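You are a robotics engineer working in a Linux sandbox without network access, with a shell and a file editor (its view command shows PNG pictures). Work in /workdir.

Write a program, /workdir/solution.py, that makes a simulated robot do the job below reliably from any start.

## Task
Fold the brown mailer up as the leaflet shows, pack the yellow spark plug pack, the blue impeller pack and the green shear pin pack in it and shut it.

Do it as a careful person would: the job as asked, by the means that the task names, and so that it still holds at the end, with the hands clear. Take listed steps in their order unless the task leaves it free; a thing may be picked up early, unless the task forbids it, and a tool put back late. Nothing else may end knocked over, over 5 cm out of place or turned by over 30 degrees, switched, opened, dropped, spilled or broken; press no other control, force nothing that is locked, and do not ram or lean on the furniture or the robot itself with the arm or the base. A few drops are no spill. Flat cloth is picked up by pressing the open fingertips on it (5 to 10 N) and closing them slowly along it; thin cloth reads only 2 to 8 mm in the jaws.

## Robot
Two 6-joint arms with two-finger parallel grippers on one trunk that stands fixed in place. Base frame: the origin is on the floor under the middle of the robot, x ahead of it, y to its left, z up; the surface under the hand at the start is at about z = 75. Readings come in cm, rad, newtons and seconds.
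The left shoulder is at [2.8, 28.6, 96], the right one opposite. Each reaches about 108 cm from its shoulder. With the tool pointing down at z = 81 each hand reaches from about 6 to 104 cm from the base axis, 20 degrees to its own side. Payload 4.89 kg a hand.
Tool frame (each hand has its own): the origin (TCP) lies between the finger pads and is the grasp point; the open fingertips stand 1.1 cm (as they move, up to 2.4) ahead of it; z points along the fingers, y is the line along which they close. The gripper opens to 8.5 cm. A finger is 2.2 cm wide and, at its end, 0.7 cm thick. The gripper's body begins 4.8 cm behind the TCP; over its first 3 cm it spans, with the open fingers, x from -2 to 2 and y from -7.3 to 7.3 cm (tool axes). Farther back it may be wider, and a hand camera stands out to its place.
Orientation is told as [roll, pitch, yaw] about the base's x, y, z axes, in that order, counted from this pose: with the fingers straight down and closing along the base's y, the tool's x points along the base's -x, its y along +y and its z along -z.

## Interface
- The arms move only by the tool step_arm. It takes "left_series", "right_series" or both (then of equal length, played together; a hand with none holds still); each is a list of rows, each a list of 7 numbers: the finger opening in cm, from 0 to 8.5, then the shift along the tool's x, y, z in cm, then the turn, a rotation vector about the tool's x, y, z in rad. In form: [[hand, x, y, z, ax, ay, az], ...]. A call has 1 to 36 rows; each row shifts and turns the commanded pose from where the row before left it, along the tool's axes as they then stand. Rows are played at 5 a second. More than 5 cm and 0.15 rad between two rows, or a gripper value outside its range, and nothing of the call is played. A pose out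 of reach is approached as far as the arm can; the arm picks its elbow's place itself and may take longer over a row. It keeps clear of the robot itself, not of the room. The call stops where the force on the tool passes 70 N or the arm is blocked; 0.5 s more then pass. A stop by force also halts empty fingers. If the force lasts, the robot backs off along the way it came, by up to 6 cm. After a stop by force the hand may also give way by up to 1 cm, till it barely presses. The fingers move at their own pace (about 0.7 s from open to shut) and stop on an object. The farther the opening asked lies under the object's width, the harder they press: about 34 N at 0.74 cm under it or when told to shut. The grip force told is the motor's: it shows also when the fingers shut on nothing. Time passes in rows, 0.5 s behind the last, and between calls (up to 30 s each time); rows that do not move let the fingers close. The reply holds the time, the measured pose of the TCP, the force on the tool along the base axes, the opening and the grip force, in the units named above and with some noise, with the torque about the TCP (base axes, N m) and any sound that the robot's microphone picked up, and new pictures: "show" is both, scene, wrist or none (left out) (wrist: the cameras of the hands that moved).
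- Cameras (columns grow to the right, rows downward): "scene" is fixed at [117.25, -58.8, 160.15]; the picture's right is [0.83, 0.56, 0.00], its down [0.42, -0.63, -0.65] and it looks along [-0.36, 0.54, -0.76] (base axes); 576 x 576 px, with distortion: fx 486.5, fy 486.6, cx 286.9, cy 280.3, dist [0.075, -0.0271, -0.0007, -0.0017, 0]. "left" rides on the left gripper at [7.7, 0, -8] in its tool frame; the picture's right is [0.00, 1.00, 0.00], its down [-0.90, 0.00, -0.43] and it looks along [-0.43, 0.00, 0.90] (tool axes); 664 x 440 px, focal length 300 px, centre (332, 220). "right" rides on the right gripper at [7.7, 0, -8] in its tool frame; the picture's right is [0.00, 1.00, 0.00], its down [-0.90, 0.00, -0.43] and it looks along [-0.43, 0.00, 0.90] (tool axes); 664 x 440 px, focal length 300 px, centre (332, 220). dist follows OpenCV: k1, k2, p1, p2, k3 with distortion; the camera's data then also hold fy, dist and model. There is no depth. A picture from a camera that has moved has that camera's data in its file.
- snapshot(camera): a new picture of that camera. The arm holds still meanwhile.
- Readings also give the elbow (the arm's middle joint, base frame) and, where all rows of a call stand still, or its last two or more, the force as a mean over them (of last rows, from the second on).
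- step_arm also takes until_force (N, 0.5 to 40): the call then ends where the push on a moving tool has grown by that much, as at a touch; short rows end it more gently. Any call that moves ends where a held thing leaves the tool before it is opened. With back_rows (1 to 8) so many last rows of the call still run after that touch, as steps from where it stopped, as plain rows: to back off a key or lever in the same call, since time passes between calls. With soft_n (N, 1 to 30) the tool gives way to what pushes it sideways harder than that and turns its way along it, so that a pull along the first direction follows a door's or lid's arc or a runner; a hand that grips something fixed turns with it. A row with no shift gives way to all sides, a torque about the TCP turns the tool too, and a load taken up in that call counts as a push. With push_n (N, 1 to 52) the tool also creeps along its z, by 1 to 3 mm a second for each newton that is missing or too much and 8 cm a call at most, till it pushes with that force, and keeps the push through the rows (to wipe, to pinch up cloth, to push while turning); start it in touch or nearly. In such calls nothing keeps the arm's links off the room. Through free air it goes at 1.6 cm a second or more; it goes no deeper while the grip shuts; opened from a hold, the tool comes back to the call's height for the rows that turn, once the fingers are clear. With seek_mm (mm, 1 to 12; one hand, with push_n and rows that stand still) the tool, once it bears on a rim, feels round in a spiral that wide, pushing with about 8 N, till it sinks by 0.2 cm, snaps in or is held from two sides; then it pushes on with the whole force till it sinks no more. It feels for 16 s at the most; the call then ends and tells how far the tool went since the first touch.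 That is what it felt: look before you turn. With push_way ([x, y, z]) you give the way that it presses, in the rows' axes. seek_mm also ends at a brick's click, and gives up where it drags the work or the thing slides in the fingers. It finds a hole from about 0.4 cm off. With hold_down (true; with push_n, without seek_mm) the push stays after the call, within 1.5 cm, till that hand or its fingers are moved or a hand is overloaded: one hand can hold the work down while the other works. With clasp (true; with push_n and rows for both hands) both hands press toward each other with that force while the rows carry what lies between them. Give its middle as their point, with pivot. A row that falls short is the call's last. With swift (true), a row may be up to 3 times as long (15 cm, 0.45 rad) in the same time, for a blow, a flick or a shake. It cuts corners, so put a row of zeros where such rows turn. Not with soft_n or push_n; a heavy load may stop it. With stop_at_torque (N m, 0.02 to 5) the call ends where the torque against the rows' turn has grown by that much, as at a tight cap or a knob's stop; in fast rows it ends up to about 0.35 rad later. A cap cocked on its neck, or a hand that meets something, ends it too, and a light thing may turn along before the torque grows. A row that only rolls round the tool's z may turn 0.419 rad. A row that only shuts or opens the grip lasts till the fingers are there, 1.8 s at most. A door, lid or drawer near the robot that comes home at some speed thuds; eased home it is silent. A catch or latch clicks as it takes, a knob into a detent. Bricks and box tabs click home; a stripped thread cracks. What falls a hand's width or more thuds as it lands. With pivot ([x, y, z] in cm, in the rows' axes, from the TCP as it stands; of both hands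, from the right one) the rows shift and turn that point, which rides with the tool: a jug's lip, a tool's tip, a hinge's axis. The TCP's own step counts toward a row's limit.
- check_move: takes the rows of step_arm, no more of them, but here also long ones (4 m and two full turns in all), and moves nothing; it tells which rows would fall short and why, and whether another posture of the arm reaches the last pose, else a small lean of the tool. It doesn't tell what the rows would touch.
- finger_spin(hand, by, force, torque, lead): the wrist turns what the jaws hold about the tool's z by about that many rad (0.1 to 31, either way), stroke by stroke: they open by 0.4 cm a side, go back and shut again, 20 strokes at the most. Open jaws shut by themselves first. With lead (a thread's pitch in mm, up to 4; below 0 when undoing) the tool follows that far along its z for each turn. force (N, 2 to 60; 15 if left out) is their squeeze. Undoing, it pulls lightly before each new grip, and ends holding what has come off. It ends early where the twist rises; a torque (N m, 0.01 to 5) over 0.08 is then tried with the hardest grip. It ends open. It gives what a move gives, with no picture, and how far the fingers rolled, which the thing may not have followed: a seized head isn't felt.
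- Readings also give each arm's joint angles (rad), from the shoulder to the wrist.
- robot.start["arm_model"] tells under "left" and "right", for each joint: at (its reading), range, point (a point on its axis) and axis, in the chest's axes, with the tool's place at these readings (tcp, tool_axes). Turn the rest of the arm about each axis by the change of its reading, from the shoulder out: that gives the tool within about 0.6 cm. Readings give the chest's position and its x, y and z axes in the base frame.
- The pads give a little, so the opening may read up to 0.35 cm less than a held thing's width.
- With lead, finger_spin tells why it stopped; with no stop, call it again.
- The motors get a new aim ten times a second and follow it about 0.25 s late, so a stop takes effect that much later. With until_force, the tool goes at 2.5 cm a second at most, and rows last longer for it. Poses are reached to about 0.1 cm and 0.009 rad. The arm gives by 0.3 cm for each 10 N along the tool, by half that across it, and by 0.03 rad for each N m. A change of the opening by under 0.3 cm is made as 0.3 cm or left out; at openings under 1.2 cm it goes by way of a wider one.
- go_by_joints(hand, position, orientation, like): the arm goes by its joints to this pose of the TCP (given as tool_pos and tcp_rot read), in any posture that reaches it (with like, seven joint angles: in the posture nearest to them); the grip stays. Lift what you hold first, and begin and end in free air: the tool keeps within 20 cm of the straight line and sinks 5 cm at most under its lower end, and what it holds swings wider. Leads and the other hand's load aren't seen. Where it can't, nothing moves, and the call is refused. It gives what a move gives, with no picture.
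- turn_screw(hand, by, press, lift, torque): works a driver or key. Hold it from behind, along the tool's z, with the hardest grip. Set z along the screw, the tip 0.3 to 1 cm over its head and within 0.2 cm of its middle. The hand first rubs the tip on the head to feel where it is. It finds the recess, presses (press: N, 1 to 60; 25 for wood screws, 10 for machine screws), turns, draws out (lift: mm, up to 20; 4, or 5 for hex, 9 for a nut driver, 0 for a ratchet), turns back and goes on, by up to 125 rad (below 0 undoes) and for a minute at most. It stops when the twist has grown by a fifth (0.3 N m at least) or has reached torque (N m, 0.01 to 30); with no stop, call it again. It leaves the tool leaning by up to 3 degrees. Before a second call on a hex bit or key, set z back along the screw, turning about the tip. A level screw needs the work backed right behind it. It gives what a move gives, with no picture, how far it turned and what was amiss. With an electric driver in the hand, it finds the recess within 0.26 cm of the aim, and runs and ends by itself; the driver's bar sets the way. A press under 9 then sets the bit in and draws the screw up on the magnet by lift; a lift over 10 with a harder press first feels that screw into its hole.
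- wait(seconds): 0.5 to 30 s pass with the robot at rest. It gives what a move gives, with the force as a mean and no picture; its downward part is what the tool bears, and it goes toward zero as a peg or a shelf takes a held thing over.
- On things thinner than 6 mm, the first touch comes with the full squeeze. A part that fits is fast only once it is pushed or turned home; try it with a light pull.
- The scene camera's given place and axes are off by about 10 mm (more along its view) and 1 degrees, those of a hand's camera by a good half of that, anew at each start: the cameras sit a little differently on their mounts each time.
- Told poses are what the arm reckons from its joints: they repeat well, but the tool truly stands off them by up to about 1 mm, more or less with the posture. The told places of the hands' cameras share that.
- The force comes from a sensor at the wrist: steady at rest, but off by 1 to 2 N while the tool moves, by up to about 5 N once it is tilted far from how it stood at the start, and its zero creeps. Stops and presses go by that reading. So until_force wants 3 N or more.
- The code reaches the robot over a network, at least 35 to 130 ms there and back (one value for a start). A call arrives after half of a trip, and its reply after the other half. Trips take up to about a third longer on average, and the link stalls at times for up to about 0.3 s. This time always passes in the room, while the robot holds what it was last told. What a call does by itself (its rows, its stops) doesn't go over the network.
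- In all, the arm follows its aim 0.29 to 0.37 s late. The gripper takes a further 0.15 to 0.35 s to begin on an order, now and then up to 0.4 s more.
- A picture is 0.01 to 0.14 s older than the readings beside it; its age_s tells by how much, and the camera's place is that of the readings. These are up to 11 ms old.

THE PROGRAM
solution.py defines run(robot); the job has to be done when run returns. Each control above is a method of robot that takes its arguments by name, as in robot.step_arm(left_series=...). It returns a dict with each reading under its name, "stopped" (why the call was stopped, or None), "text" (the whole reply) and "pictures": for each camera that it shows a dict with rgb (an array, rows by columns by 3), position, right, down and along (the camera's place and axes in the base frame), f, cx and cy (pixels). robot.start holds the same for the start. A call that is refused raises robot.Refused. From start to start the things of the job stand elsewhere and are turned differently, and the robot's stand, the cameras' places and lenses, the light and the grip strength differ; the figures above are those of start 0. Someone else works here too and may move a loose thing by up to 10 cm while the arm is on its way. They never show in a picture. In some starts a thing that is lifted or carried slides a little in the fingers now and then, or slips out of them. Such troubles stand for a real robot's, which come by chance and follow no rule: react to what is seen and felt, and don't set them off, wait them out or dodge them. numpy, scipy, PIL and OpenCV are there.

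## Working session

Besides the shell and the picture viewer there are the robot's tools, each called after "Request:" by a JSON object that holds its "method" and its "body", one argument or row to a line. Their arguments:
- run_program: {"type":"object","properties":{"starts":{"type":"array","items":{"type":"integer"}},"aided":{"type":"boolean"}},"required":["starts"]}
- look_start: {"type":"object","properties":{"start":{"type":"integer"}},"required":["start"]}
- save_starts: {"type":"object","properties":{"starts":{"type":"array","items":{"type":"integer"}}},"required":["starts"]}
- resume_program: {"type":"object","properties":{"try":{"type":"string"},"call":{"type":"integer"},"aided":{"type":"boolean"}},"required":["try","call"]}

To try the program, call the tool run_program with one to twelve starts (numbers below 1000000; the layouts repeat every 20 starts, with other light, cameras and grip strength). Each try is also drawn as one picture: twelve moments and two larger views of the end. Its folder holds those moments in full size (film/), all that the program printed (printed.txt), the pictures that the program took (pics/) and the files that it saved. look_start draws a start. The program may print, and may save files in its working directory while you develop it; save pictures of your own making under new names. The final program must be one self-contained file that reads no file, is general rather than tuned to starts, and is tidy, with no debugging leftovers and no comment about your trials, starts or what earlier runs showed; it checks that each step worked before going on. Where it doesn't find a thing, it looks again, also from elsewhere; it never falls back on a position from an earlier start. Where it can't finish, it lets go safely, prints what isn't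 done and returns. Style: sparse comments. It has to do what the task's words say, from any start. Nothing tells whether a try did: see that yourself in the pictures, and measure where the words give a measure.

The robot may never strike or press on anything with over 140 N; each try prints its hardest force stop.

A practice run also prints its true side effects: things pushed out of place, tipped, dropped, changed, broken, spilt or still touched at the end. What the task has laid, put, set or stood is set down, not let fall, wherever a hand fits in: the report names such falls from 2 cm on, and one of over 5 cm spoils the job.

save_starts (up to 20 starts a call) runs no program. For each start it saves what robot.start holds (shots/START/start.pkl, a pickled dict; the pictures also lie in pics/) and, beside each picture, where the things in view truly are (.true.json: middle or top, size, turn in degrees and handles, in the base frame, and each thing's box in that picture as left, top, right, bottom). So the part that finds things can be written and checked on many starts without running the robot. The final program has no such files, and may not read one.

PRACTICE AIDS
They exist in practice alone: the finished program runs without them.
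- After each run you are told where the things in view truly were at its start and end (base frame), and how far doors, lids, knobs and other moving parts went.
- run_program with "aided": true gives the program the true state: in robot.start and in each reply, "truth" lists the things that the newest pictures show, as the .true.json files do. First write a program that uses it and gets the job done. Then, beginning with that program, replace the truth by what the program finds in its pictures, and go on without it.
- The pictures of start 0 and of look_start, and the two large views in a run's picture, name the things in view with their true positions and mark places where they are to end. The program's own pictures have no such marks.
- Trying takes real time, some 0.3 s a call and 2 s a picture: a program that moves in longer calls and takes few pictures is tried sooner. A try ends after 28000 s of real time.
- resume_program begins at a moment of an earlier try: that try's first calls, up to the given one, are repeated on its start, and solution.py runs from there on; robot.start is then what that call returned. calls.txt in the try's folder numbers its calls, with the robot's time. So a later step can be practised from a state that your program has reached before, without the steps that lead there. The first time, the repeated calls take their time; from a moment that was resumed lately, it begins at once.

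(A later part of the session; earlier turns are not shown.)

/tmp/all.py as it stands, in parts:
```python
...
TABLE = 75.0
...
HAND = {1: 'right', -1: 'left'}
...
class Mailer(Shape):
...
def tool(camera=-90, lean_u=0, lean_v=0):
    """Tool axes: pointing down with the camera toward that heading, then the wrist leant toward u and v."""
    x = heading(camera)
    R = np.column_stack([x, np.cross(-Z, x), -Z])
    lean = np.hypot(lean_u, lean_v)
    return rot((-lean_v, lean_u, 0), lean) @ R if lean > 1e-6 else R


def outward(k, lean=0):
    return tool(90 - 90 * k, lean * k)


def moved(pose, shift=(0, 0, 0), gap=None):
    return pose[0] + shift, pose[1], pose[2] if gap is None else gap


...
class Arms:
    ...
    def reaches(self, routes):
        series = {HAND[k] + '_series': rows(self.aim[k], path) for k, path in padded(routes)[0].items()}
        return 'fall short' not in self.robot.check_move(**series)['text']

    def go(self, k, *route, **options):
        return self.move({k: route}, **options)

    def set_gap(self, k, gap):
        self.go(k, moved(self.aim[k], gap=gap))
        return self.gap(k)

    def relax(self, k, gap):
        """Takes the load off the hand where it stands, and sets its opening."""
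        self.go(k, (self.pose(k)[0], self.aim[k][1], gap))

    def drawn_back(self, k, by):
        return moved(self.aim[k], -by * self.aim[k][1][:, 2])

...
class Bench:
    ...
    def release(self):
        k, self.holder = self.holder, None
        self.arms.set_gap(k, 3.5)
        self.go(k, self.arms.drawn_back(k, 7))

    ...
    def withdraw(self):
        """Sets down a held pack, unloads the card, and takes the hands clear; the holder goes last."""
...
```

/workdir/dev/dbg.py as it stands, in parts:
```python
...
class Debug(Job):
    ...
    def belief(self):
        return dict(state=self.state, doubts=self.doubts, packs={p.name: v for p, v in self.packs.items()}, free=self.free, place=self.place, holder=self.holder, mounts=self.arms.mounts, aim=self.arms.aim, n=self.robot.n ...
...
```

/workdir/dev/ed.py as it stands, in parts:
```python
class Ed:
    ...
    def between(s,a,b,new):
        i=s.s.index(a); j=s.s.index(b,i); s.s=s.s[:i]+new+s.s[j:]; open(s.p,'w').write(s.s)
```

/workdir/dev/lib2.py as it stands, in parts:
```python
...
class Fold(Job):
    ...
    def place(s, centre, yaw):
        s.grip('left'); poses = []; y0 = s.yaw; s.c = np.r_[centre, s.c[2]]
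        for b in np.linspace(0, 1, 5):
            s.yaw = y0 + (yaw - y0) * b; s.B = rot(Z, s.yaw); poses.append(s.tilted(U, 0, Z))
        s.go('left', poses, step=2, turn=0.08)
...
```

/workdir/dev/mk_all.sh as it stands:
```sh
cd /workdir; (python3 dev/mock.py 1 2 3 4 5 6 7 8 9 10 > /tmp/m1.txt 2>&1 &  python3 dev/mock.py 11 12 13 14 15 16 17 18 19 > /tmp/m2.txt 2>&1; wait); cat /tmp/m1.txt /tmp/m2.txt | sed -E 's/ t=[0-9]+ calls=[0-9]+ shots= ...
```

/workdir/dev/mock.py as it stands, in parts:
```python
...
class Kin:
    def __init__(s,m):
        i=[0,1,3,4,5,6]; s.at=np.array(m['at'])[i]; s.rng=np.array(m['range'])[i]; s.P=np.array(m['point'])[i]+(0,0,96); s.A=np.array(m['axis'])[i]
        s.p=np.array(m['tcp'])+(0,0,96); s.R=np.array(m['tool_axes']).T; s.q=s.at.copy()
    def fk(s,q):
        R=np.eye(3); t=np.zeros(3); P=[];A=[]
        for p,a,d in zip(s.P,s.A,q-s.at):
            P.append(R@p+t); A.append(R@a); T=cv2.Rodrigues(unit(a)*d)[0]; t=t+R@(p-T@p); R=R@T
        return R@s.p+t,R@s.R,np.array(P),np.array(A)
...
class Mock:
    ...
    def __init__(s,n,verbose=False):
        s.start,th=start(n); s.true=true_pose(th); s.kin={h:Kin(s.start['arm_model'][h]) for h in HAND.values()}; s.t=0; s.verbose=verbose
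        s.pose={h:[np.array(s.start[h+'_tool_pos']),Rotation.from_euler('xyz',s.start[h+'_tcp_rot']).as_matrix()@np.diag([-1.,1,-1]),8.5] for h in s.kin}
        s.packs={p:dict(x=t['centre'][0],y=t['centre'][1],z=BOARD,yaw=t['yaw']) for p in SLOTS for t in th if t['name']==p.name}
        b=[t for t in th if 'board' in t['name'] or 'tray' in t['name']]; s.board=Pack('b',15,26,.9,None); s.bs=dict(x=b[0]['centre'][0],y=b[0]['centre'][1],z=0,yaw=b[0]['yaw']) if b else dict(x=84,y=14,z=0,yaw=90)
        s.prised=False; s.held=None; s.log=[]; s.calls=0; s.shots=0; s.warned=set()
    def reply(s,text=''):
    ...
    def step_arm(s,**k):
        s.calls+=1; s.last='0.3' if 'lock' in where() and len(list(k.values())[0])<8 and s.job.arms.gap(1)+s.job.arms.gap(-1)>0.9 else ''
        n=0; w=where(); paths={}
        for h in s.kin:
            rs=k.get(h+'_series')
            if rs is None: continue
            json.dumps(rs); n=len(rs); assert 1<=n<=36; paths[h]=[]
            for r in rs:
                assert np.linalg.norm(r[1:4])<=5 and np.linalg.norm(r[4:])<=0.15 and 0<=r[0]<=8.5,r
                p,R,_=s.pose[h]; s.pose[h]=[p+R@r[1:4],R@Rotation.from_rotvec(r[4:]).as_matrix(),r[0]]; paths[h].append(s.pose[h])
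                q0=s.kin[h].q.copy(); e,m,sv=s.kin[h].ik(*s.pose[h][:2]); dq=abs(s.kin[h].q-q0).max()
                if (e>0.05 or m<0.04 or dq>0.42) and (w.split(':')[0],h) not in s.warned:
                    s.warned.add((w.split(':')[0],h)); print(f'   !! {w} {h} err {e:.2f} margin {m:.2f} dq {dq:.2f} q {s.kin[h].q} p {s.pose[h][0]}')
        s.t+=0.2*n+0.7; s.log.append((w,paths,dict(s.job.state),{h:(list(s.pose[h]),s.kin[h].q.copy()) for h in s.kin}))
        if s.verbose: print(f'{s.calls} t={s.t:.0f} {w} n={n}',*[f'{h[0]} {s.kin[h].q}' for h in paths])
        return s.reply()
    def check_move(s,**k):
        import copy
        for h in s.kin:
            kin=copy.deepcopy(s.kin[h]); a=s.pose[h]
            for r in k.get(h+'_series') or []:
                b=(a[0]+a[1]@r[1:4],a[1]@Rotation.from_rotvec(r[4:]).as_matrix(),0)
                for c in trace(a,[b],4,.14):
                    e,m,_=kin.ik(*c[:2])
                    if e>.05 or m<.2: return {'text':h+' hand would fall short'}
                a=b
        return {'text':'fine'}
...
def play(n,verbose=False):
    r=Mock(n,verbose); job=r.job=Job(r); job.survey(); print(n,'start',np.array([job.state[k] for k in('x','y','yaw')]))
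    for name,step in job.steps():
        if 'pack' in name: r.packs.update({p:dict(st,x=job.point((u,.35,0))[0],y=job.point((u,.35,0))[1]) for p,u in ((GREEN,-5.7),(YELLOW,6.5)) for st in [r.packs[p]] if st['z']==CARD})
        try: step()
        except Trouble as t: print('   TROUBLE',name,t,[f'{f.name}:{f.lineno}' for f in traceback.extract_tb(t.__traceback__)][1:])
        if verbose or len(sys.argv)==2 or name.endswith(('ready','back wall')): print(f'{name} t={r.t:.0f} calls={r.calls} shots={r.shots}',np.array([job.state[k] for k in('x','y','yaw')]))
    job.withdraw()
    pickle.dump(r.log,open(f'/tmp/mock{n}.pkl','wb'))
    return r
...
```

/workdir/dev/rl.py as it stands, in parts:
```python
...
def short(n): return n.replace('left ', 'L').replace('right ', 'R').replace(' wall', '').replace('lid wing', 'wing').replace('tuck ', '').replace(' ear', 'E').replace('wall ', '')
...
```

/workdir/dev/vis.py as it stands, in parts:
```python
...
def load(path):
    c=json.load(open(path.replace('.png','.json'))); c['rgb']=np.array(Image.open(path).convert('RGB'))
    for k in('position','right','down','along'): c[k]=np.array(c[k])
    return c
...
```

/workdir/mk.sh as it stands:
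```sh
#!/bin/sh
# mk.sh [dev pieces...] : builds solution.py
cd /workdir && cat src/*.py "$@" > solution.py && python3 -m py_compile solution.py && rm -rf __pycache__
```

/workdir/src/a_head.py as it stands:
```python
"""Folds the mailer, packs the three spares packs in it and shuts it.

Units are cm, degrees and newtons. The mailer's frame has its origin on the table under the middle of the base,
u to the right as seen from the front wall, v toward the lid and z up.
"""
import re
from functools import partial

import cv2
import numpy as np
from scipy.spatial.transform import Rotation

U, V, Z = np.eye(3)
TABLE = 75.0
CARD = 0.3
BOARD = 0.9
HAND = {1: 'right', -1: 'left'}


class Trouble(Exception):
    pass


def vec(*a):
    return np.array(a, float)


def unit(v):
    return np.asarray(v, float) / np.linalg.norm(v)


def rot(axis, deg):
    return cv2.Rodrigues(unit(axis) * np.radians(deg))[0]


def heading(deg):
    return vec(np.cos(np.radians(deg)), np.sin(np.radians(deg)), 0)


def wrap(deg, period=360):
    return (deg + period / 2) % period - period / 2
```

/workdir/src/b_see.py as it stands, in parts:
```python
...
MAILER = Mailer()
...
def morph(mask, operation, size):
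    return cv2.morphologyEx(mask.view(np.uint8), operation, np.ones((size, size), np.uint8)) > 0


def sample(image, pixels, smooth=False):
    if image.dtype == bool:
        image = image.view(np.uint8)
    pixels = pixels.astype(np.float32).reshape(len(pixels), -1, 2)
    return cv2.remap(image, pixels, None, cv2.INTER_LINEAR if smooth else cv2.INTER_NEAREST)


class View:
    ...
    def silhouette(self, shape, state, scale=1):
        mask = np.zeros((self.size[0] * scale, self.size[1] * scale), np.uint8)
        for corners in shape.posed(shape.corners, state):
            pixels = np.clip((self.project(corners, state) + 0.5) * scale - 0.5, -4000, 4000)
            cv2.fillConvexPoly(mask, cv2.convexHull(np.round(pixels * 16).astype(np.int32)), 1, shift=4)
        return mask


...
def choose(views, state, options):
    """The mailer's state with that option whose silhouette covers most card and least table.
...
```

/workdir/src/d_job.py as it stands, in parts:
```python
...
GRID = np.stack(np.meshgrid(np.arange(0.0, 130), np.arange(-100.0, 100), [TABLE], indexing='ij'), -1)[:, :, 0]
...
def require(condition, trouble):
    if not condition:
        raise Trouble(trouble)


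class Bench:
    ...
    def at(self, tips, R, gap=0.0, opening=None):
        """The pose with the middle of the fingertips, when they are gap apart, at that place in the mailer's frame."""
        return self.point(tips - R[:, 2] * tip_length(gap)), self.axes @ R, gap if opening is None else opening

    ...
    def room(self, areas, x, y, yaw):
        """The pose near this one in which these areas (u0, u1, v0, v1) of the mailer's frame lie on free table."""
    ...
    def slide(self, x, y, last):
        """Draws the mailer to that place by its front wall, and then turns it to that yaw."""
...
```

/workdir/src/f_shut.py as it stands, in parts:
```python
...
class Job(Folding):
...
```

View /tmp/m.png

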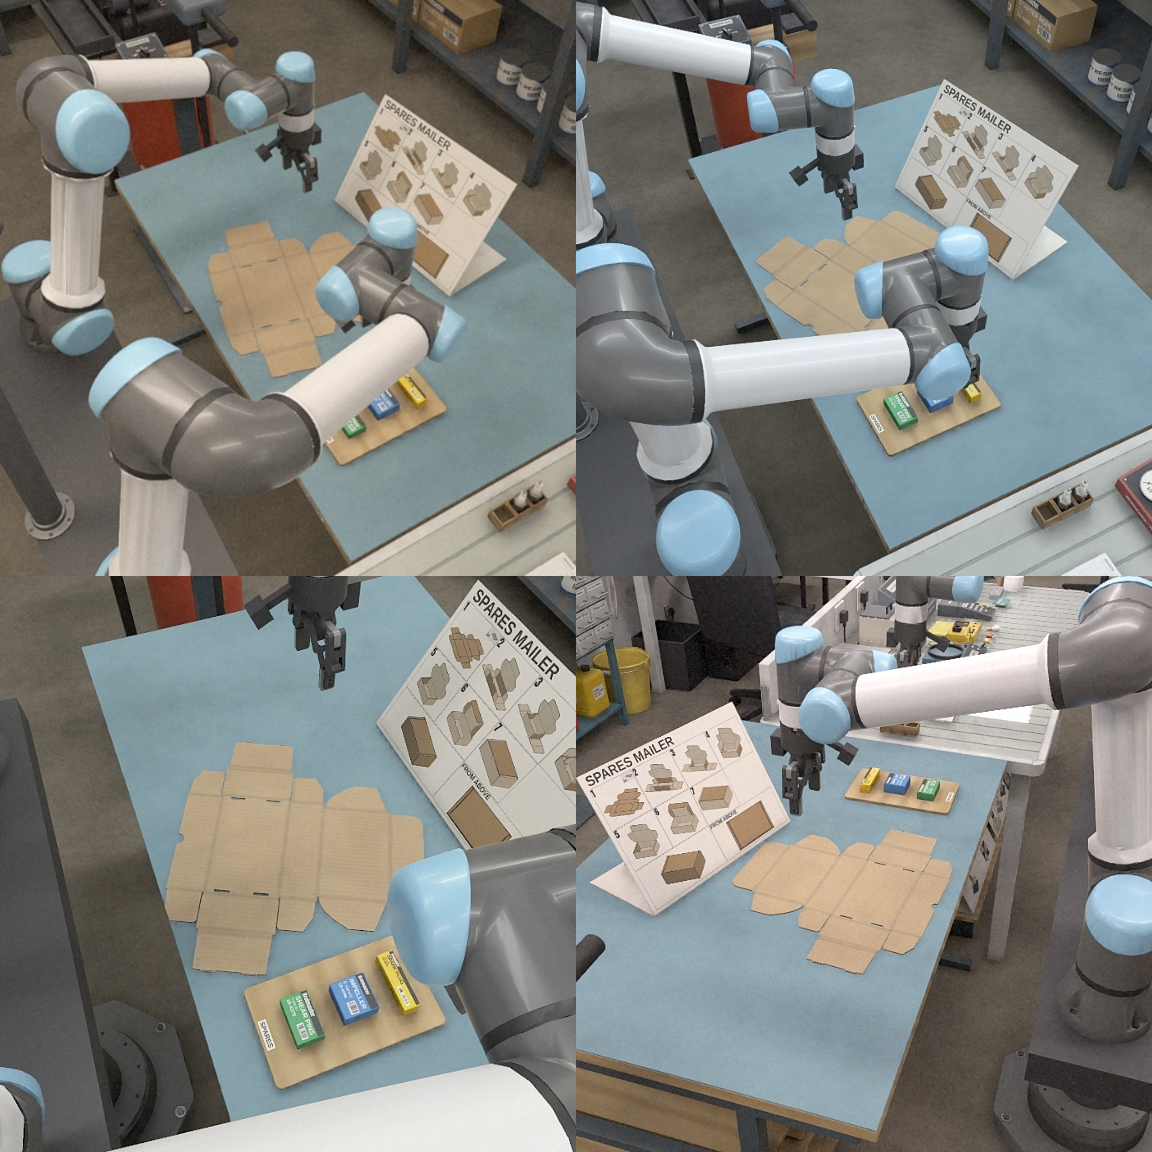

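```bash
cd /workdir && cp -r src src_052 && python3 - <<'E'
import sys
sys.path.insert(0,'dev'); from ed import Ed
e=Ed('e_fold.py')
e.between("        R, side = tool(lean_v=-30)","        leaning, watch",'''        side = 1 if self.state['yaw'] > -100 else -1
        for turn, k in product((0, 30, 55), (side, -side)):
            R = rot(Z, turn * k) @ tool(lean_v=-30)
            if self.arms.reaches({
                    k: [self.at((4.5 * k, v, z), R) for v, z in ((-12, 10), (-16.5, 3), (-15.5, 0.7), (-3, 3))],
                    -k: [self.at((2 * k, 2, z), tool(lean_u=-30 * k)) for z in (12, 1)]}):
                break
        else:
            raise Trouble('the front wall is out of reach')
''')
e("(0, 5, 26))\n        for force in 9.5, 11, 12.5, None:","(0, 7, 32))\n        for force in 12.5, 14, 15.5, 17, None:")
e("""        self.place = self.room([(-29, 29, -7, 12), (-17, 17, 12, 33), (17, 33, 20, 33)], 52, 18, -90)
        self.slide(*self.place)
""","""        y, yaw = min(self.state['y'] + 2, 18), np.interp(self.state['y'], (20, 32), (-90, -108))
        self.slide(*self.room([(-29, 29, -7, 12), (-17, 17, 12, 33), (17, 33, 20, 33)], 52, y, yaw))
        self.place = self.room([(-29, 29, -7, 12), (-20, 20, 12, 24)], 53, y, yaw)
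""")
e.between("        for _ in range(4):\n            self.go(k, at(9.9","        self.arms.relax(k, 0)",'''        for squeeze in 0.75, 0, 0, 0:
            self.go(k, at(9.9, 2.4, -4, 2), at(10, 1.9, -4, 2), at(10.1, 1.9, -4, squeeze), 3, at(10.4, 2, 0, squeeze), 4)
            if self.arms.gap(k) < 1:
                break
        require(0.7 < self.arms.gap(k) < 1.2, 'the inner wall is not down')
        for z, gap in (0.8, squeeze), (0.8, 1.3), (0.8, 0.75), (0.4, 1.3), (0.4, 0.75), (0.1, 1.3), (0.1, 0):
            if self.arms.clicks < clicks:
                self.go(k, at(10.4 if gap > 1 else 10.2, z, 0, gap), 4, step=0.25)
''')
e("        self.arms.relax(k, 0)\n        self.arms.set_gap(k, 2.5)\n","        self.arms.relax(k, self.arms.aim[k][2])\n        self.arms.set_gap(k, 2.5)\n")
e=Ed('a_head.py')
e("from functools import partial\n","from functools import partial\nfrom itertools import product\n")
e=Ed('d_job.py')
e("cost += 0.4 * (GRID[..., 0] - x) ** 2 + abs(GRID[..., 1] - y)","cost += 0.4 * (GRID[..., 0] - x) ** 2 + 0.1 * (GRID[..., 1] - y) ** 2")
e("""                back = self.arms.drawn_back(k, 8)
""","""                back = self.arms.drawn_back(k, 8)
                if not self.arms.reaches({k: [back]}):
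                    back = moved(self.arms.aim[k], Z * 8)
""")
e=Ed('f_shut.py')
e("62, 16, -106))","61, min(self.place[1], 14), -106))")
e("self.go(-1, at(lid, bent, 18, 3.5), at(lid, bent, 11, 3.5), at(lid, bent, 6.3, 3.5), 1)","self.go(-1, moved(at(lid, bent, 12, 3.5), Z * 4), at(lid, bent, 11.5, 3.5), 1, at(lid, bent, 6.3, 3.5), 1)")
e("[at(47, 60, 16, 2.5), self.at((-22, -4, 20), outward(-1), 6)]","[at(47, 60, 11.5, 2.5), 1, self.at((-17, -4, 22), outward(-1), 6)]")
E
cat dev/ed.py; python3 - <<'E'
import sys
sys.argv=['x','a','b']
exec(open('/workdir/dev/mock.py').read().split("if __name__")[0])
r=Mock(4); job=r.job=Job(r); k=r.kin['left']
for st,p,R,lab in (((48,26,-92),(-4.5,-12,10),tool(lean_v=-30),'refused by 7'),((47,10,-117),(-4.5,-15.5,3),tool(lean_v=-30),'refused by 7.4'),((47,10,-117),(-4.5,-12,10),tool(lean_v=-30),'ok'),((47.1,23.9,-90),(-10.2,-0.63,4),tool(lean_v=-35),'limit'),((47.1,23.9,-90),(-10.3,1.5,1.8),tool(lean_v=-35),'ok')):
    job.state.update(zip(('x','y','yaw'),st)); job.arms.go(-1,job.at(p,R)); a,B,P,A=k.fk(k.q); print(lab,k.q,P[3].round(),P[4].round(),P[5].round())
E
```

```text
class Ed:
    def __init__(s,p): s.p='/workdir/src/'+p; s.s=open(s.p).read()
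    def __call__(s,a,b):
        assert s.s.count(a)==1,(a,s.s.count(a)); s.s=s.s.replace(a,b); open(s.p,'w').write(s.s)
    def between(s,a,b,new):
        i=s.s.index(a); j=s.s.index(b,i); s.s=s.s[:i]+new+s.s[j:]; open(s.p,'w').write(s.s)
   !!  left err 4.14 margin 0.00 dq 0.11 q [-0.18 -0.42  2.86  3.02  1.47 -0.18] p [34.95 30.96 87.1 ]
refused by 7 [-0.18 -0.42  2.86  3.02  1.47 -0.18] [ 14.  43. 105.] [ 16.  30. 105.] [ 30.  32. 102.]
refused by 7.4 [ 0.08  0.41  2.86  3.82  1.38 -0.34] [18. 40. 96.] [17. 28. 96.] [30. 25. 93.]
ok [ 0.14 -0.09  2.76  3.18  1.41 -0.29] [ 20.  39. 103.] [ 18.  27. 103.] [31. 23. 99.]
limit [-0.23  0.46  2.79  3.85  1.44 -0.19] [20. 45. 95.] [23. 32. 95.] [37. 34. 93.]
ok [-0.21  0.58  2.73  3.9   1.45 -0.18] [23. 45. 93.] [25. 32. 93.] [39. 34. 90.]
```

```bash
cd /workdir && python3 - <<'E'
s=open('dev/mock.py').read()
s=s.replace("s.q=s.at.copy()","s.q=s.at.copy(); s.rng[2,1]=2.78")
s=s.replace("s.prised=False; s.held","s.edge=dict(zip(range(20),(35,73,77,69,73,73,87,87,85,79,69,65,78,77,69,61,72,70,82,77)))[n]; s.over=(-99,''); s.prised=False; s.held")
s=s.replace("                if (e>0.05 or m<0.04","                if h=='left': s.over=max([s.over]+[(round(P[1]-s.edge),w[:12]) for P in s.kin[h].fk(s.kin[h].q)[2][3:] if P[2]<118])\n                if (e>0.05 or m<0.04")
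s=s.replace("if e>.05 or m<.2:","if e>.05 or m<.01:")
s=s.replace("    job.withdraw()\n","    job.withdraw(); print('over',r.over,'place',np.array(job.place))\n")
open('dev/mock.py','w').write(s)
E
sed -i 's/cut -c1-170/cut -c1-200/' dev/mk_all.sh; time sh dev/mk_all.sh
```

```text
1 start [  53    9 -121] fold [ 52  12 -90] shut [  60   13 -106] over (-10, 'tuck_flap:10') place [ 53.  13. -90.]
2 start [ 46   17 -73] fold [ 52  19 -90] shut [  61   14.   -105] over (-8, 'side_wall:83') place [ 53.  20. -90.]
3 start [ 52  18 -89] fold [ 52  17 -90] shut [  61.     14.   -106] over (-2, 'side_wall:83') place [ 53.  18. -90.]
4 start [  47   10 -116] fold [ 52  14 -90] shut [  61.     14.   -106] over (-8, 'side_wall:83') place [ 53.  15. -90.]
5 start [ 53    8 -66 ] fold [ 53  12 -90] shut [  60   13.   -106] over (-10, 'tuck_flap:10') place [ 53.  13. -90.]
6 start [ 57  31 -63] fold [  55   43 -107]   
!! pack:958 right err 26 margin 0 dq 0 q [0 1  0 1 1 1] p [54 39 86 ] shut [  62   27 -106]   
TROUBLE shutting the lid the lid does not stay shut ['shut:1085', 'require:473'] over (-2, 'side_wall:83') place [  54.     38.   -107]
7 start [ 47  26 -92] fold [ 53  29 -99] shut [  61   13 -106.  ] over (-9, 'side_wall:83') place [ 54.    30.   -99]
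8 start [  52    30 -103] fold [  58   29 -106] shut [  62   21 -106] over (-7, 'side_wall:83') place [  53.     30.   -106]
9 start [ 45  22 -76] fold [ 52  25 -94] shut [  61   13 -106.  ] over (-5, 'side_wall:83') place [ 53.    26.   -94]
10 start [ 51  18 -93] fold [ 52  17 -90] shut [  61   14.   -106] over (-2, 'side_wall:83') place [ 53.  18. -90.]
11 start [  50   16 -108] fold [ 52  17 -90] shut [  61.     14.   -106] over (2, 'side_wall:83') place [ 53.  18. -90.]
12 start [ 51  23 -43] fold [ 52  27 -95] shut [  61   13 -105] over (-2, 'side_wall:83') place [ 53.    28.   -95]
13 start [ 52  14 -62] fold [ 52  21 -90] shut [  61.   14. -106.]   
TROUBLE shutting the lid the lid does not stay shut ['shut:1085', 'require:473'] over (-9, 'side_wall:83') place [ 53.  19. -90.]
14 start [ 53  14 -68] fold [ 52  16 -90] shut [  60   14.   -106.  ] over (-2, 'side_wall:82') place [ 53.  17. -90.]
15 start [  51     4 -126 ] fold [ 52   6 -89] shut [  60    7.   -106] over (-2, 'side_wall:83') place [ 53.   7. -90.]
16 start [ 53  10.   -65] fold [ 52  12 -90] shut [  60   13 -106] over (-9, 'tuck_flap:10') place [ 53.  13. -90.]
17 start [ 54   6 -53 ] fold [ 52  15 -90] shut [  60   14.   -106.  ] over (-4, 'side_wall:83') place [ 53.  16. -90.]
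18 start [  47   20 -105] fold [ 52  24 -90] shut [  61   14.   -105] over (-9, 'side_wall:83') place [ 53.  25. -90.]
19 start [ 46   17 -51] fold [ 52  23 -90] shut [  61   14.   -105]   
TROUBLE shutting the lid the lid does not stay shut ['shut:1085', 'require:473'] over (-5, 'side_wall:83') place [ 53.  24. -90.] 
real	2m9.584s
user	3m51.904s
sys	0m10.569s
```

```bash
cd /workdir && python3 - <<'E'
import sys
sys.path.insert(0,'dev'); from ed import Ed
e=Ed('f_shut.py')
e("""        if self.holder:
            self.release()
""","""        if self.holder:
            self.slide(*self.room([(-13, 15, -8, 9), (-20, 20, 9, 22)], 53, min(self.place[1], 21), -90))
            self.release()
""")
E
python3 - <<'E'
import sys
sys.argv=['x','a','b']
exec(open('/workdir/dev/mock.py').read().split("if __name__")[0])
r=play(13); j=r.job; print({k:round(float(v),1) for k,v in j.state.items()})
E
```

```text
13 start [ 52.82  14.64 -62.67]
raising the back wall t=129 calls=52 shots=17 [ 52.02  21.99 -90.01]
setting the box ready t=404 calls=179 shots=48 [  61.   14. -106.]
   TROUBLE shutting the lid the lid does not stay shut ['shut:1086', 'require:473']
over (-9, 'side_wall:83') place [ 53.  19. -90.]
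{'x': 60.9, 'y': 14.0, 'yaw': -106.0, 'z': 0.0, 'roll': 0.0, 'front wall': 89.7, 'back wall': 87.1, 'lid': 72.1, 'tuck flap': 100.8, 'right front ear': 90.0, 'right back ear': 90.0, 'right lid wing': 90.0, 'right outer wall': 89.9, 'right wall top': 81.6, 'right inner wall': 97.0, 'left front ear': 90.0, 'left back ear': 90.0, 'left lid wing': 90.0, 'left outer wall': 89.2, 'left wall top': 81.8, 'left inner wall': 97.0}
```

```bash
cd /workdir && cat dev/rl.py; python3 - <<'E'
import sys
sys.path.insert(0,'dev'); from ed import Ed
e=Ed('b_see.py')
e("        return view.red - view.blue - 0.12, view.card, view.table, view.card - np.float32(2) * view.table","        return view.red - view.blue - 0.12, view.card, view.table, view.likeness")
e("""                     & (rgb[..., 0] - rgb[..., 2] > 16))
""","""                     & (rgb[..., 0] - rgb[..., 2] > 16))
        self.likeness = self.card - np.float32(2) * self.table

    def against(self, free):
        \"\"\"Takes brown for the mailer only in front of free table, since board and floor are brown too.\"\"\"
        row, column = np.indices(self.size)
        rays = np.dstack([column - self.lens['cx'], row - self.lens['cy'], np.full(self.size, self.lens['f'])]) @ self.axes
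        ground = self.position + rays * (TABLE - self.position[2]) / np.minimum(rays[..., 2:], -1)
        self.likeness[self.card & (sample(morph(free, cv2.MORPH_ERODE, 3), (ground - GRID[0, 0])[..., 1::-1]) == 0)] = 0
        return self
""")
e("""        covered = sum(int(np.sum(view.card[mask])) - int(np.sum(view.table[mask]))
                      for view in views for mask in [view.silhouette(MAILER, trial) > 0])
""","""        covered = sum(np.sign(view.likeness[view.silhouette(MAILER, trial) > 0]).sum() for view in views)
""")
g="GRID = np.stack(np.meshgrid(np.arange(0.0, 130), np.arange(-100.0, 100), [TABLE], indexing='ij'), -1)[:, :, 0]\n"
e("HALO = 0.6  # pixels by which blur widens a bright outline\n","HALO = 0.6  # pixels by which blur widens a bright outline\n"+g)
e=Ed('d_job.py')
e(g,'')
e("views = [self.arms.view(HAND[k]) for k in hands]","views = [self.arms.view(HAND[k]).against(self.free) for k in hands]")
e("""            if abs(choose([self.arms.view(HAND[side])], {**self.state, **options[-1]}, options)['roll']) > 0.7 * deg:
""","""            view = self.arms.view(HAND[side]).against(self.free)
            if abs(choose([view], {**self.state, **options[-1]}, options)['roll']) > 0.7 * deg:
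""")
E
```

```text
"""Replays the looks of runs offline: rl.py run... [-d n]"""
import sys, os, pickle, glob, json; sys.path.insert(0,'dev')
exec(''.join(open(f'src/{n}').read() for n in sorted(os.listdir('src'))))
import vis
np.set_printoptions(precision=2, suppress=True, linewidth=200)
exec('def draw'+open('dev/vt.py').read().split('def draw')[1])
def short(n): return n.replace('left ', 'L').replace('right ', 'R').replace(' wall', '').replace('lid wing', 'wing').replace('tuck ', '').replace(' ear', 'E').replace('wall ', '')
def pictures(d):
    calls=[int(l.split()[0]) for l in open(d+'/calls.txt') if 'snapshot' in l]
    pics=[p for p in sorted(glob.glob(d+'/pics/*.png')) if not os.path.basename(p).startswith('000')]
    return dict(zip(calls[::-1],pics[::-1]))
def looks(run):
    d=glob.glob(f'runs/{run}*')[0]; P=pictures(d)
    for L in pickle.load(open(d+'/belief.pkl','rb'))[1]:
        ps=[P[c] for c in sorted(P) if c<=L['n']][-len(L['hands']):]
        L['views']=[View(HAND[k],vis.load(p),L['mounts'][HAND[k]]) for k,p in zip(L['hands'],ps)]; L['run']=run; yield L
class A:
    def __init__(s,views): s.v={v.camera:v for v in views}
    def view(s,c): return s.v[c]
def replay(L,doubts=None):
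    b=Job.__new__(Job); b.arms=A(L['views']); b.move=lambda *a:None; b.state=dict(L['prior'])
    try: b.look(L['hands'],L['doubts'] if doubts is None else doubts); ok=True
    except Trouble: ok=False
    return b.state,ok
if __name__=='__main__':
    E=[]
    for run in [a for a in sys.argv[1:] if a[0]=='0']:
        for L in looks(run):
            st,ok=replay(L); t=L['true']
            if 'x' not in t: continue
            e=vec(*[st[k]-t[k] for k in('x','y','yaw')]); E.append(e); big={short(h):round(st[h]-v) for h,v in t.items() if h in Mailer.HINGES and abs(st[h]-v)>6}
            if '-v' in sys.argv or not ok or big or np.any(abs(e)>(.25,.25,1)): print(run,L['n'],L['hands'],'' if ok else 'FAIL',e,big)
    E=np.array(E); print(len(E),'rms',np.sqrt((E**2).mean(0)),'max',abs(E).max(0))
```

```bash
cd /workdir && python3 - <<'E'
s=open('dev/rl.py').read()
s=s.replace("    for L in pickle.load(open(d+'/belief.pkl','rb'))[1]:\n","    B,LL=pickle.load(open(d+'/belief.pkl','rb'))\n    for L in LL:\n        L['free']=B[max(B)]['free']\n")
s=s.replace("b.state=dict(L['prior'])","b.state=dict(L['prior']); b.free=L['free']")
s=s.replace("            if '-v' in sys.argv","            ch={short(h):(round(L['got'][h]),round(st[h])) for h in Mailer.HINGES if abs(L['got'][h]-st[h])>3}\n            if ch: print('   changed',run,L['n'],ch)\n            if '-v' in sys.argv")
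open('dev/rl.py','w').write(s)
E
python3 dev/rl.py 052_start4 052_start19 051 2>&1 | tail -30; python3 dev/mock.py 13 6 7 | cut -c1-200
```

```text
052_start19 53 [1]  [ 0.17  0.02 -0.13] {'front': -11}
051 311 [1, -1]  [   0.1     0.05 -179.43] {'lid': 36, 'Rwing': 89, 'Lwing': 82}
54 rms [ 0.09  0.08 24.42] max [  0.21   0.19 179.43]
13 start [ 52.82  14.64 -62.67]
raising the back wall t=129 calls=52 shots=17 [ 52.02  21.99 -90.01]
setting the box ready t=404 calls=179 shots=48 [  61.   14. -106.]
over (-9, 'side_wall:84') place [ 53.  19. -90.]
6 start [ 57.81  31.93 -63.94]
raising the back wall t=131 calls=52 shots=17 [  55.01   43.98 -107.84]
setting the box ready t=407 calls=179 shots=48 [  62.     28.   -106.03]
over (-2, 'side_wall:84') place [  54.     38.   -107.84]
7 start [ 47.68  26.07 -92.29]
raising the back wall t=128 calls=52 shots=17 [ 53.02  29.98 -99.05]
setting the box ready t=406 calls=180 shots=49 [  61.01   14.   -106.  ]
over (-9, 'side_wall:84') place [ 54.    30.   -99.05]
```

```bash
cd /workdir && printf 'FIX=False\nTRIES=3\n' > dev/opt.py && ./mk.sh dev/dbg.py dev/opt.py
```

```text
(no output)
```

Request:
{"method": "run_program", "body": {
  "starts": [19,21,22,23,25,26,27,28,31,32,35,37],
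  "aided": true
}}

```text
start 19: the program ran to its end; ended at 461 s after 247 calls; force stops 0; side effects: spares right roll is still touched; picture: runs/053_start19/film.png
truly, at the start (base frame, cm): brown mailer middle [46.5, 17.9, 75.1], turned -52.0 degrees; yellow spark plug pack middle [47.6, -12.5, 77.1], turned 57.0 degrees; brown mailer inside top [46.8, 18.2, 75.3], turned -52.0 degrees; blue impeller pack middle [53.4, -16.3, 77.2], turned 57.0 degrees; green shear pin pack middle [60.1, -20.7, 76.9], turned 57.0 degrees; brown mailer lid middle [60.9, 29.4, 75.1], turned to 0.0 degrees (shut 90.0, open 0.0); brown mailer back wall middle [53.8, 23.7, 75.1], turned to -0.0 degrees (shut 90.0, open 0.0); brown mailer tuck flap middle [67.8, 34.8, 75.1], turned to -0.0 degrees (shut 90.0, open 0.0); brown mailer left lid wing middle [53.9, 38.5, 75.1], turned to 0.0 degrees (shut 90.0, open 0.0); brown mailer right lid wing middle [68.2, 20.4, 75.1], turned to 0.0 degrees (shut 90.0, open 0.0); spares board middle [54.6, -17.1, 75.4], turned 57.0 degrees; brown mailer left back ear middle [45.8, 33.6, 75.1], turned to 0.0 degrees (shut 90.0, open 0.0); brown mailer right back ear middle [61.6, 13.7, 75.1], turned to 0.0 degrees (shut 90.0, open 0.0); brown mailer left outer wall middle [38.1, 28.5, 75.1], turned to 0.0 degrees (shut 90.0, open 0.0); brown mailer right outer wall middle [54.9, 7.4, 75.1], turned to 0.0 degrees (shut 90.0, open 0.0); brown mailer left wall top middle [35.9, 31.3, 75.1], turned to 0.0 degrees (shut 90.0, open 0.0)
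truly, at the end (base frame, cm): brown mailer middle [52.6, 22.4, 75.1], turned -89.0 degrees; yellow spark plug pack middle [53.2, 15.3, 76.5], turned 0.0 degrees; brown mailer inside top [53.0, 22.4, 75.3], turned -89.0 degrees; blue impeller pack middle [53.4, -16.3, 77.2], turned 57.0 degrees; green shear pin pack middle [52.8, 28.8, 76.3], turned 2.0 degrees; brown mailer right wall top middle [52.8, 12.4, 81.4], turned to 94.0 degrees (shut 90.0, open 0.0); brown mailer right inner wall middle [52.8, 12.8, 78.3], turned to 85.3 degrees (shut 90.0, open 0.0); brown mailer right outer wall middle [52.8, 12.1, 78.3], turned to 89.6 degrees (shut 90.0, open 0.0); brown mailer right back ear middle [56.2, 12.5, 78.2], turned to 89.5 degrees (shut 90.0, open 0.0); brown mailer right front ear middle [49.4, 12.4, 78.2], turned to 89.5 degrees (shut 90.0, open 0.0); brown mailer right lid wing middle [59.1, 11.0, 87.5], turned to 0.0 degrees (shut 90.0, open 0.0); brown mailer lid middle [58.8, 22.6, 87.4], turned to 0.3 degrees (shut 90.0, open 0.0); brown mailer back wall middle [58.8, 22.6, 78.3], turned to 89.4 degrees (shut 90.0, open 0.0); brown mailer front wall middle [46.4, 22.3, 78.3], turned to 89.8 degrees (shut 90.0, open 0.0); brown mailer tuck flap middle [58.9, 22.6, 96.2], turned to 0.0 degrees (shut 90.0, open 0.0); brown mailer left wall top middle [52.4, 32.5, 81.5], turned to 87.3 degrees (shut 90.0, open 0.0)
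truly, parts that move: brown mailer lid turns from 90 (shut) to 0 (open) degrees: 0 at the start, 0 to 4.6 on the way, 0.3 at the end; brown mailer back wall turns from 90 (shut) to 0 (open) degrees: -0 at the start, -0 to 89.4 on the way, 89.4 at the end; brown mailer tuck flap turns from 90 (shut) to 0 (open) degrees: -0 at the start, -0 to -0 on the way, 0 at the end; brown mailer left lid wing turns from 90 (shut) to 0 (open) degrees: 0 at the start, 0 to 1.1 on the way, 0.9 at the end; brown mailer right lid wing turns from 90 (shut) to 0 (open) degrees: 0 at the start, 0 to 0 on the way, 0 at the end; brown mailer left back ear turns from 90 (shut) to 0 (open) degrees: 0 at the start, -25.7 to 149.3 on the way, 89.5 at the end; brown mailer right back ear turns from 90 (shut) to 0 (open) degrees: 0 at the start, -24.5 to 149.8 on the way, 89.5 at the end; brown mailer left outer wall turns from 90 (shut) to 0 (open) degrees: 0 at the start, 0 to 90.5 on the way, 89.6 at the end
survey [(199, 0.92), (202, 0.94), (200, 0.92)] [ 0.02 -0.02 -0.03] [-0.25 -0.16 -0.13 -0.09  0.21 -0.22] [-0.06  0.26 -0.54 -0.62 -0.32 -0.57]
== 0 raising the front wall after call 9 t=12
== 1 raising the back wall after call 46 t=82
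== 2 folding the right ears in after call 81 t=160
== 3 folding the left ears in after call 99 t=206
== 4 rolling the left side wall after call 118 t=256
== 5 rolling the right side wall after call 145 t=304
== 6 packing the green shear pin pack after call 175 t=357
== 7 packing the yellow spark plug pack after call 198 t=396
TROUBLE the yellow spark plug pack does not lie in the mailer
TROUBLE a finger landed on something
TROUBLE a finger landed on something
end {'front': 89.8, 'back': 89.4, 'lid': 0.3, 'flap': 0.0, 'RfrontE': 89.5, 'RbackE': 89.5, 'Rwing': 0.0, 'Router': 89.6, 'Rtop': 94.0, 'Rinner': 85.3, 'LfrontE': 89.5, 'LbackE': 89.5, 'Lwing': 0.9, 'Louter': 89.6, 'Ltop': 87.3, 'Linner': 92.0, 'x': np.float64(52.6), 'y': np.float64(22.5), 'yaw': np.float64(-89.0)}

start 21: the program ran to its end; ended at 536 s after 294 calls; force stops 0; side effects: none; picture: runs/053_start21/film.png
truly, at the start (base frame, cm): brown mailer middle [53.2, 9.5, 75.2], turned -122.0 degrees; yellow spark plug pack middle [57.8, -24.2, 77.1], turned -91.0 degrees; brown mailer inside top [53.5, 9.3, 75.3], turned -122.0 degrees; blue impeller pack middle [50.8, -24.1, 77.2], turned -91.0 degrees; green shear pin pack middle [42.8, -23.9, 76.9], turned -91.0 degrees; brown mailer front wall middle [45.3, 14.4, 75.2], turned to -0.0 degrees (shut 90.0, open 0.0); brown mailer left outer wall middle [60.3, 21.0, 75.2], turned to -0.0 degrees (shut 90.0, open 0.0); brown mailer back wall middle [61.1, 4.6, 75.2], turned to -0.0 degrees (shut 90.0, open 0.0); brown mailer left front ear middle [52.1, 25.2, 75.2], turned to -0.0 degrees (shut 90.0, open 0.0); brown mailer left wall top middle [62.1, 24.0, 75.2], turned to 0.0 degrees (shut 90.0, open 0.0); brown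 mailer left back ear middle [67.7, 15.6, 75.2], turned to 0.0 degrees (shut 90.0, open 0.0); spares board middle [49.3, -24.1, 75.4], turned -91.0 degrees; brown mailer left inner wall middle [63.9, 26.9, 75.2], turned to 0.0 degrees (shut 90.0, open 0.0); brown mailer right outer wall middle [46.1, -2.0, 75.2], turned to -0.0 degrees (shut 90.0, open 0.0); brown mailer right front ear middle [38.7, 3.5, 75.2], turned to -0.0 degrees (shut 90.0, open 0.0); brown mailer right back ear middle [54.3, -6.1, 75.2], turned to -0.0 degrees (shut 90.0, open 0.0)
truly, at the end (base frame, cm): brown mailer right wall top middle [52.7, -1.6, 81.5], turned to 80.9 degrees (shut 90.0, open 0.0); brown mailer left wall top middle [58.2, 17.6, 81.5], turned to 79.1 degrees (shut 90.0, open 0.0); spares board middle [49.3, -24.1, 75.4], turned -91.0 degrees; brown mailer right outer wall middle [52.6, -2.0, 78.3], turned to 89.6 degrees (shut 90.0, open 0.0); brown mailer left outer wall middle [58.3, 17.9, 78.3], turned to 89.7 degrees (shut 90.0, open 0.0); brown mailer right lid wing middle [52.8, -0.9, 79.0], turned to 89.0 degrees (shut 90.0, open 0.0); brown mailer right inner wall middle [52.8, -1.3, 78.5], turned to 98.3 degrees (shut 90.0, open 0.0); brown mailer left lid wing middle [58.0, 16.9, 79.0], turned to 89.0 degrees (shut 90.0, open 0.0); brown mailer left inner wall middle [58.1, 17.2, 78.5], turned to 100.1 degrees (shut 90.0, open 0.0); brown mailer lid middle [55.5, 8.0, 81.3], turned to 89.9 degrees (shut 90.0, open 0.0); brown mailer tuck flap middle [49.8, 9.6, 78.4], turned to 89.8 degrees (shut 90.0, open 0.0); brown mailer front wall middle [49.5, 9.7, 78.3], turned to 89.1 degrees (shut 90.0, open 0.0); brown mailer back wall middle [61.3, 6.3, 78.3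], turned to 91.2 degrees (shut 90.0, open 0.0); mailer leaflet middle [89.1, 19.7, 88.3], turned -81.0 degrees
truly, parts that move: brown mailer front wall turns from 90 (shut) to 0 (open) degrees: -0 at the start, -0 to 145.2 on the way, 89.1 at the end; brown mailer left outer wall turns from 90 (shut) to 0 (open) degrees: -0 at the start, -0 to 90.4 on the way, 89.7 at the end; brown mailer back wall turns from 90 (shut) to 0 (open) degrees: -0 at the start, -0 to 91.2 on the way, 91.2 at the end; brown mailer left front ear turns from 90 (shut) to 0 (open) degrees: -0 at the start, -24.5 to 148.7 on the way, 89.6 at the end; brown mailer left wall top turns from 90 (shut) to 0 (open) degrees: 0 at the start, -0.5 to 80.8 on the way, 79.1 at the end; brown mailer left back ear turns from 90 (shut) to 0 (open) degrees: 0 at the start, -27.8 to 147.7 on the way, 89.6 at the end; brown mailer left inner wall turns from 90 (shut) to 0 (open) degrees: 0 at the start, 0 to 113.5 on the way, 100.1 at the end; brown mailer right outer wall turns from 90 (shut) to 0 (open) degrees: -0 at the start, -0 to 90.4 on the way, 89.6 at the end
survey [(277, 0.98), (267, 0.98), (267, 0.98)] [-0.05  0.07 -0.34] [ 0.07 -0.02  0.54  1.   -0.02 -0.3 ] [ 0.3   0.15 -0.63  0.17 -0.15 -0.72]
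== 0 raising the front wall after call 9 t=11
== 1 raising the back wall after call 38 t=63
== 2 folding the right ears in after call 74 t=137
== 3 folding the left ears in after call 92 t=182
== 4 rolling the left side wall after call 111 t=230
== 5 rolling the right side wall after call 137 t=272
== 6 packing the green shear pin pack after call 166 t=318
== 7 packing the yellow spark plug pack after call 189 t=356
== 8 packing the blue impeller pack after call 208 t=386
TROUBLE stopped in row 14 (right hand): the held thing left the tool; the commanded pose is now the measured one
== 9 setting the box ready after call 244 t=435
== 10 bending the wings after call 258 t=454
== 11 bending the tuck flap after call 273 t=481
== 12 shutting the lid after call 283 t=509
end {'front': 89.1, 'back': 91.2, 'lid': 89.9, 'flap': 89.8, 'RfrontE': 89.5, 'RbackE': 89.6, 'Rwing': 89.0, 'Router': 89.6, 'Rtop': 80.9, 'Rinner': 98.3, 'LfrontE': 89.6, 'LbackE': 89.6, 'Lwing': 89.0, 'Louter': 89.7, 'Ltop': 79.1, 'Linner': 100.1, 'x': np.float64(55.4), 'y': np.float64(8.0), 'yaw': np.float64(-106.3)}

start 22: the program ran to its end; ended at 601 s after 317 calls; force stops 1, the hardest at 70 N; side effects: none; picture: runs/053_start22/film.png
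truly, at the start (base frame, cm): brown mailer middle [46.3, 17.7, 75.1], turned -74.0 degrees; yellow spark plug pack middle [59.5, -17.5, 77.1], turned -91.0 degrees; brown mailer inside top [46.6, 17.8, 75.3], turned -74.0 degrees; blue impeller pack middle [52.5, -17.4, 77.2], turned -91.0 degrees; green shear pin pack middle [44.5, -17.2, 76.9], turned -91.0 degrees; spares board middle [51.0, -17.3, 75.4], turned -91.0 degrees; brown mailer left back ear middle [51.5, 32.5, 75.1], turned to 0.0 degrees (shut 90.0, open 0.0); brown mailer left lid wing middle [60.8, 34.0, 75.1], turned to 0.0 degrees (shut 90.0, open 0.0); brown mailer back wall middle [55.2, 20.3, 75.1], turned to -0.0 degrees (shut 90.0, open 0.0); brown mailer lid middle [64.0, 22.9, 75.1], turned to -0.0 degrees (shut 90.0, open 0.0); brown mailer left outer wall middle [42.4, 30.6, 75.1], turned to 0.0 degrees (shut 90.0, open 0.0); brown mailer right inner wall middle [52.0, -1.9, 75.1], turned to 0.0 degrees (shut 90.0, open 0.0); brown mailer left wall top middle [41.5, 34.0, 75.1], turned to 0.0 degrees (shut 90.0, open 0.0); brown mailer left inner wall middle [40.5, 37.3, 75.1], turned to 0.0 degrees (shut 90.0, open 0.0); brown mailer right wall top middle [51.0, 1.4, 75.1], turned to 0.0 degrees (shut 90.0, open 0.0); brown mailer tuck flap middle [72.4, 25.4, 75.1], turned to -0.0 degrees (shut 90.0, open 0.0)
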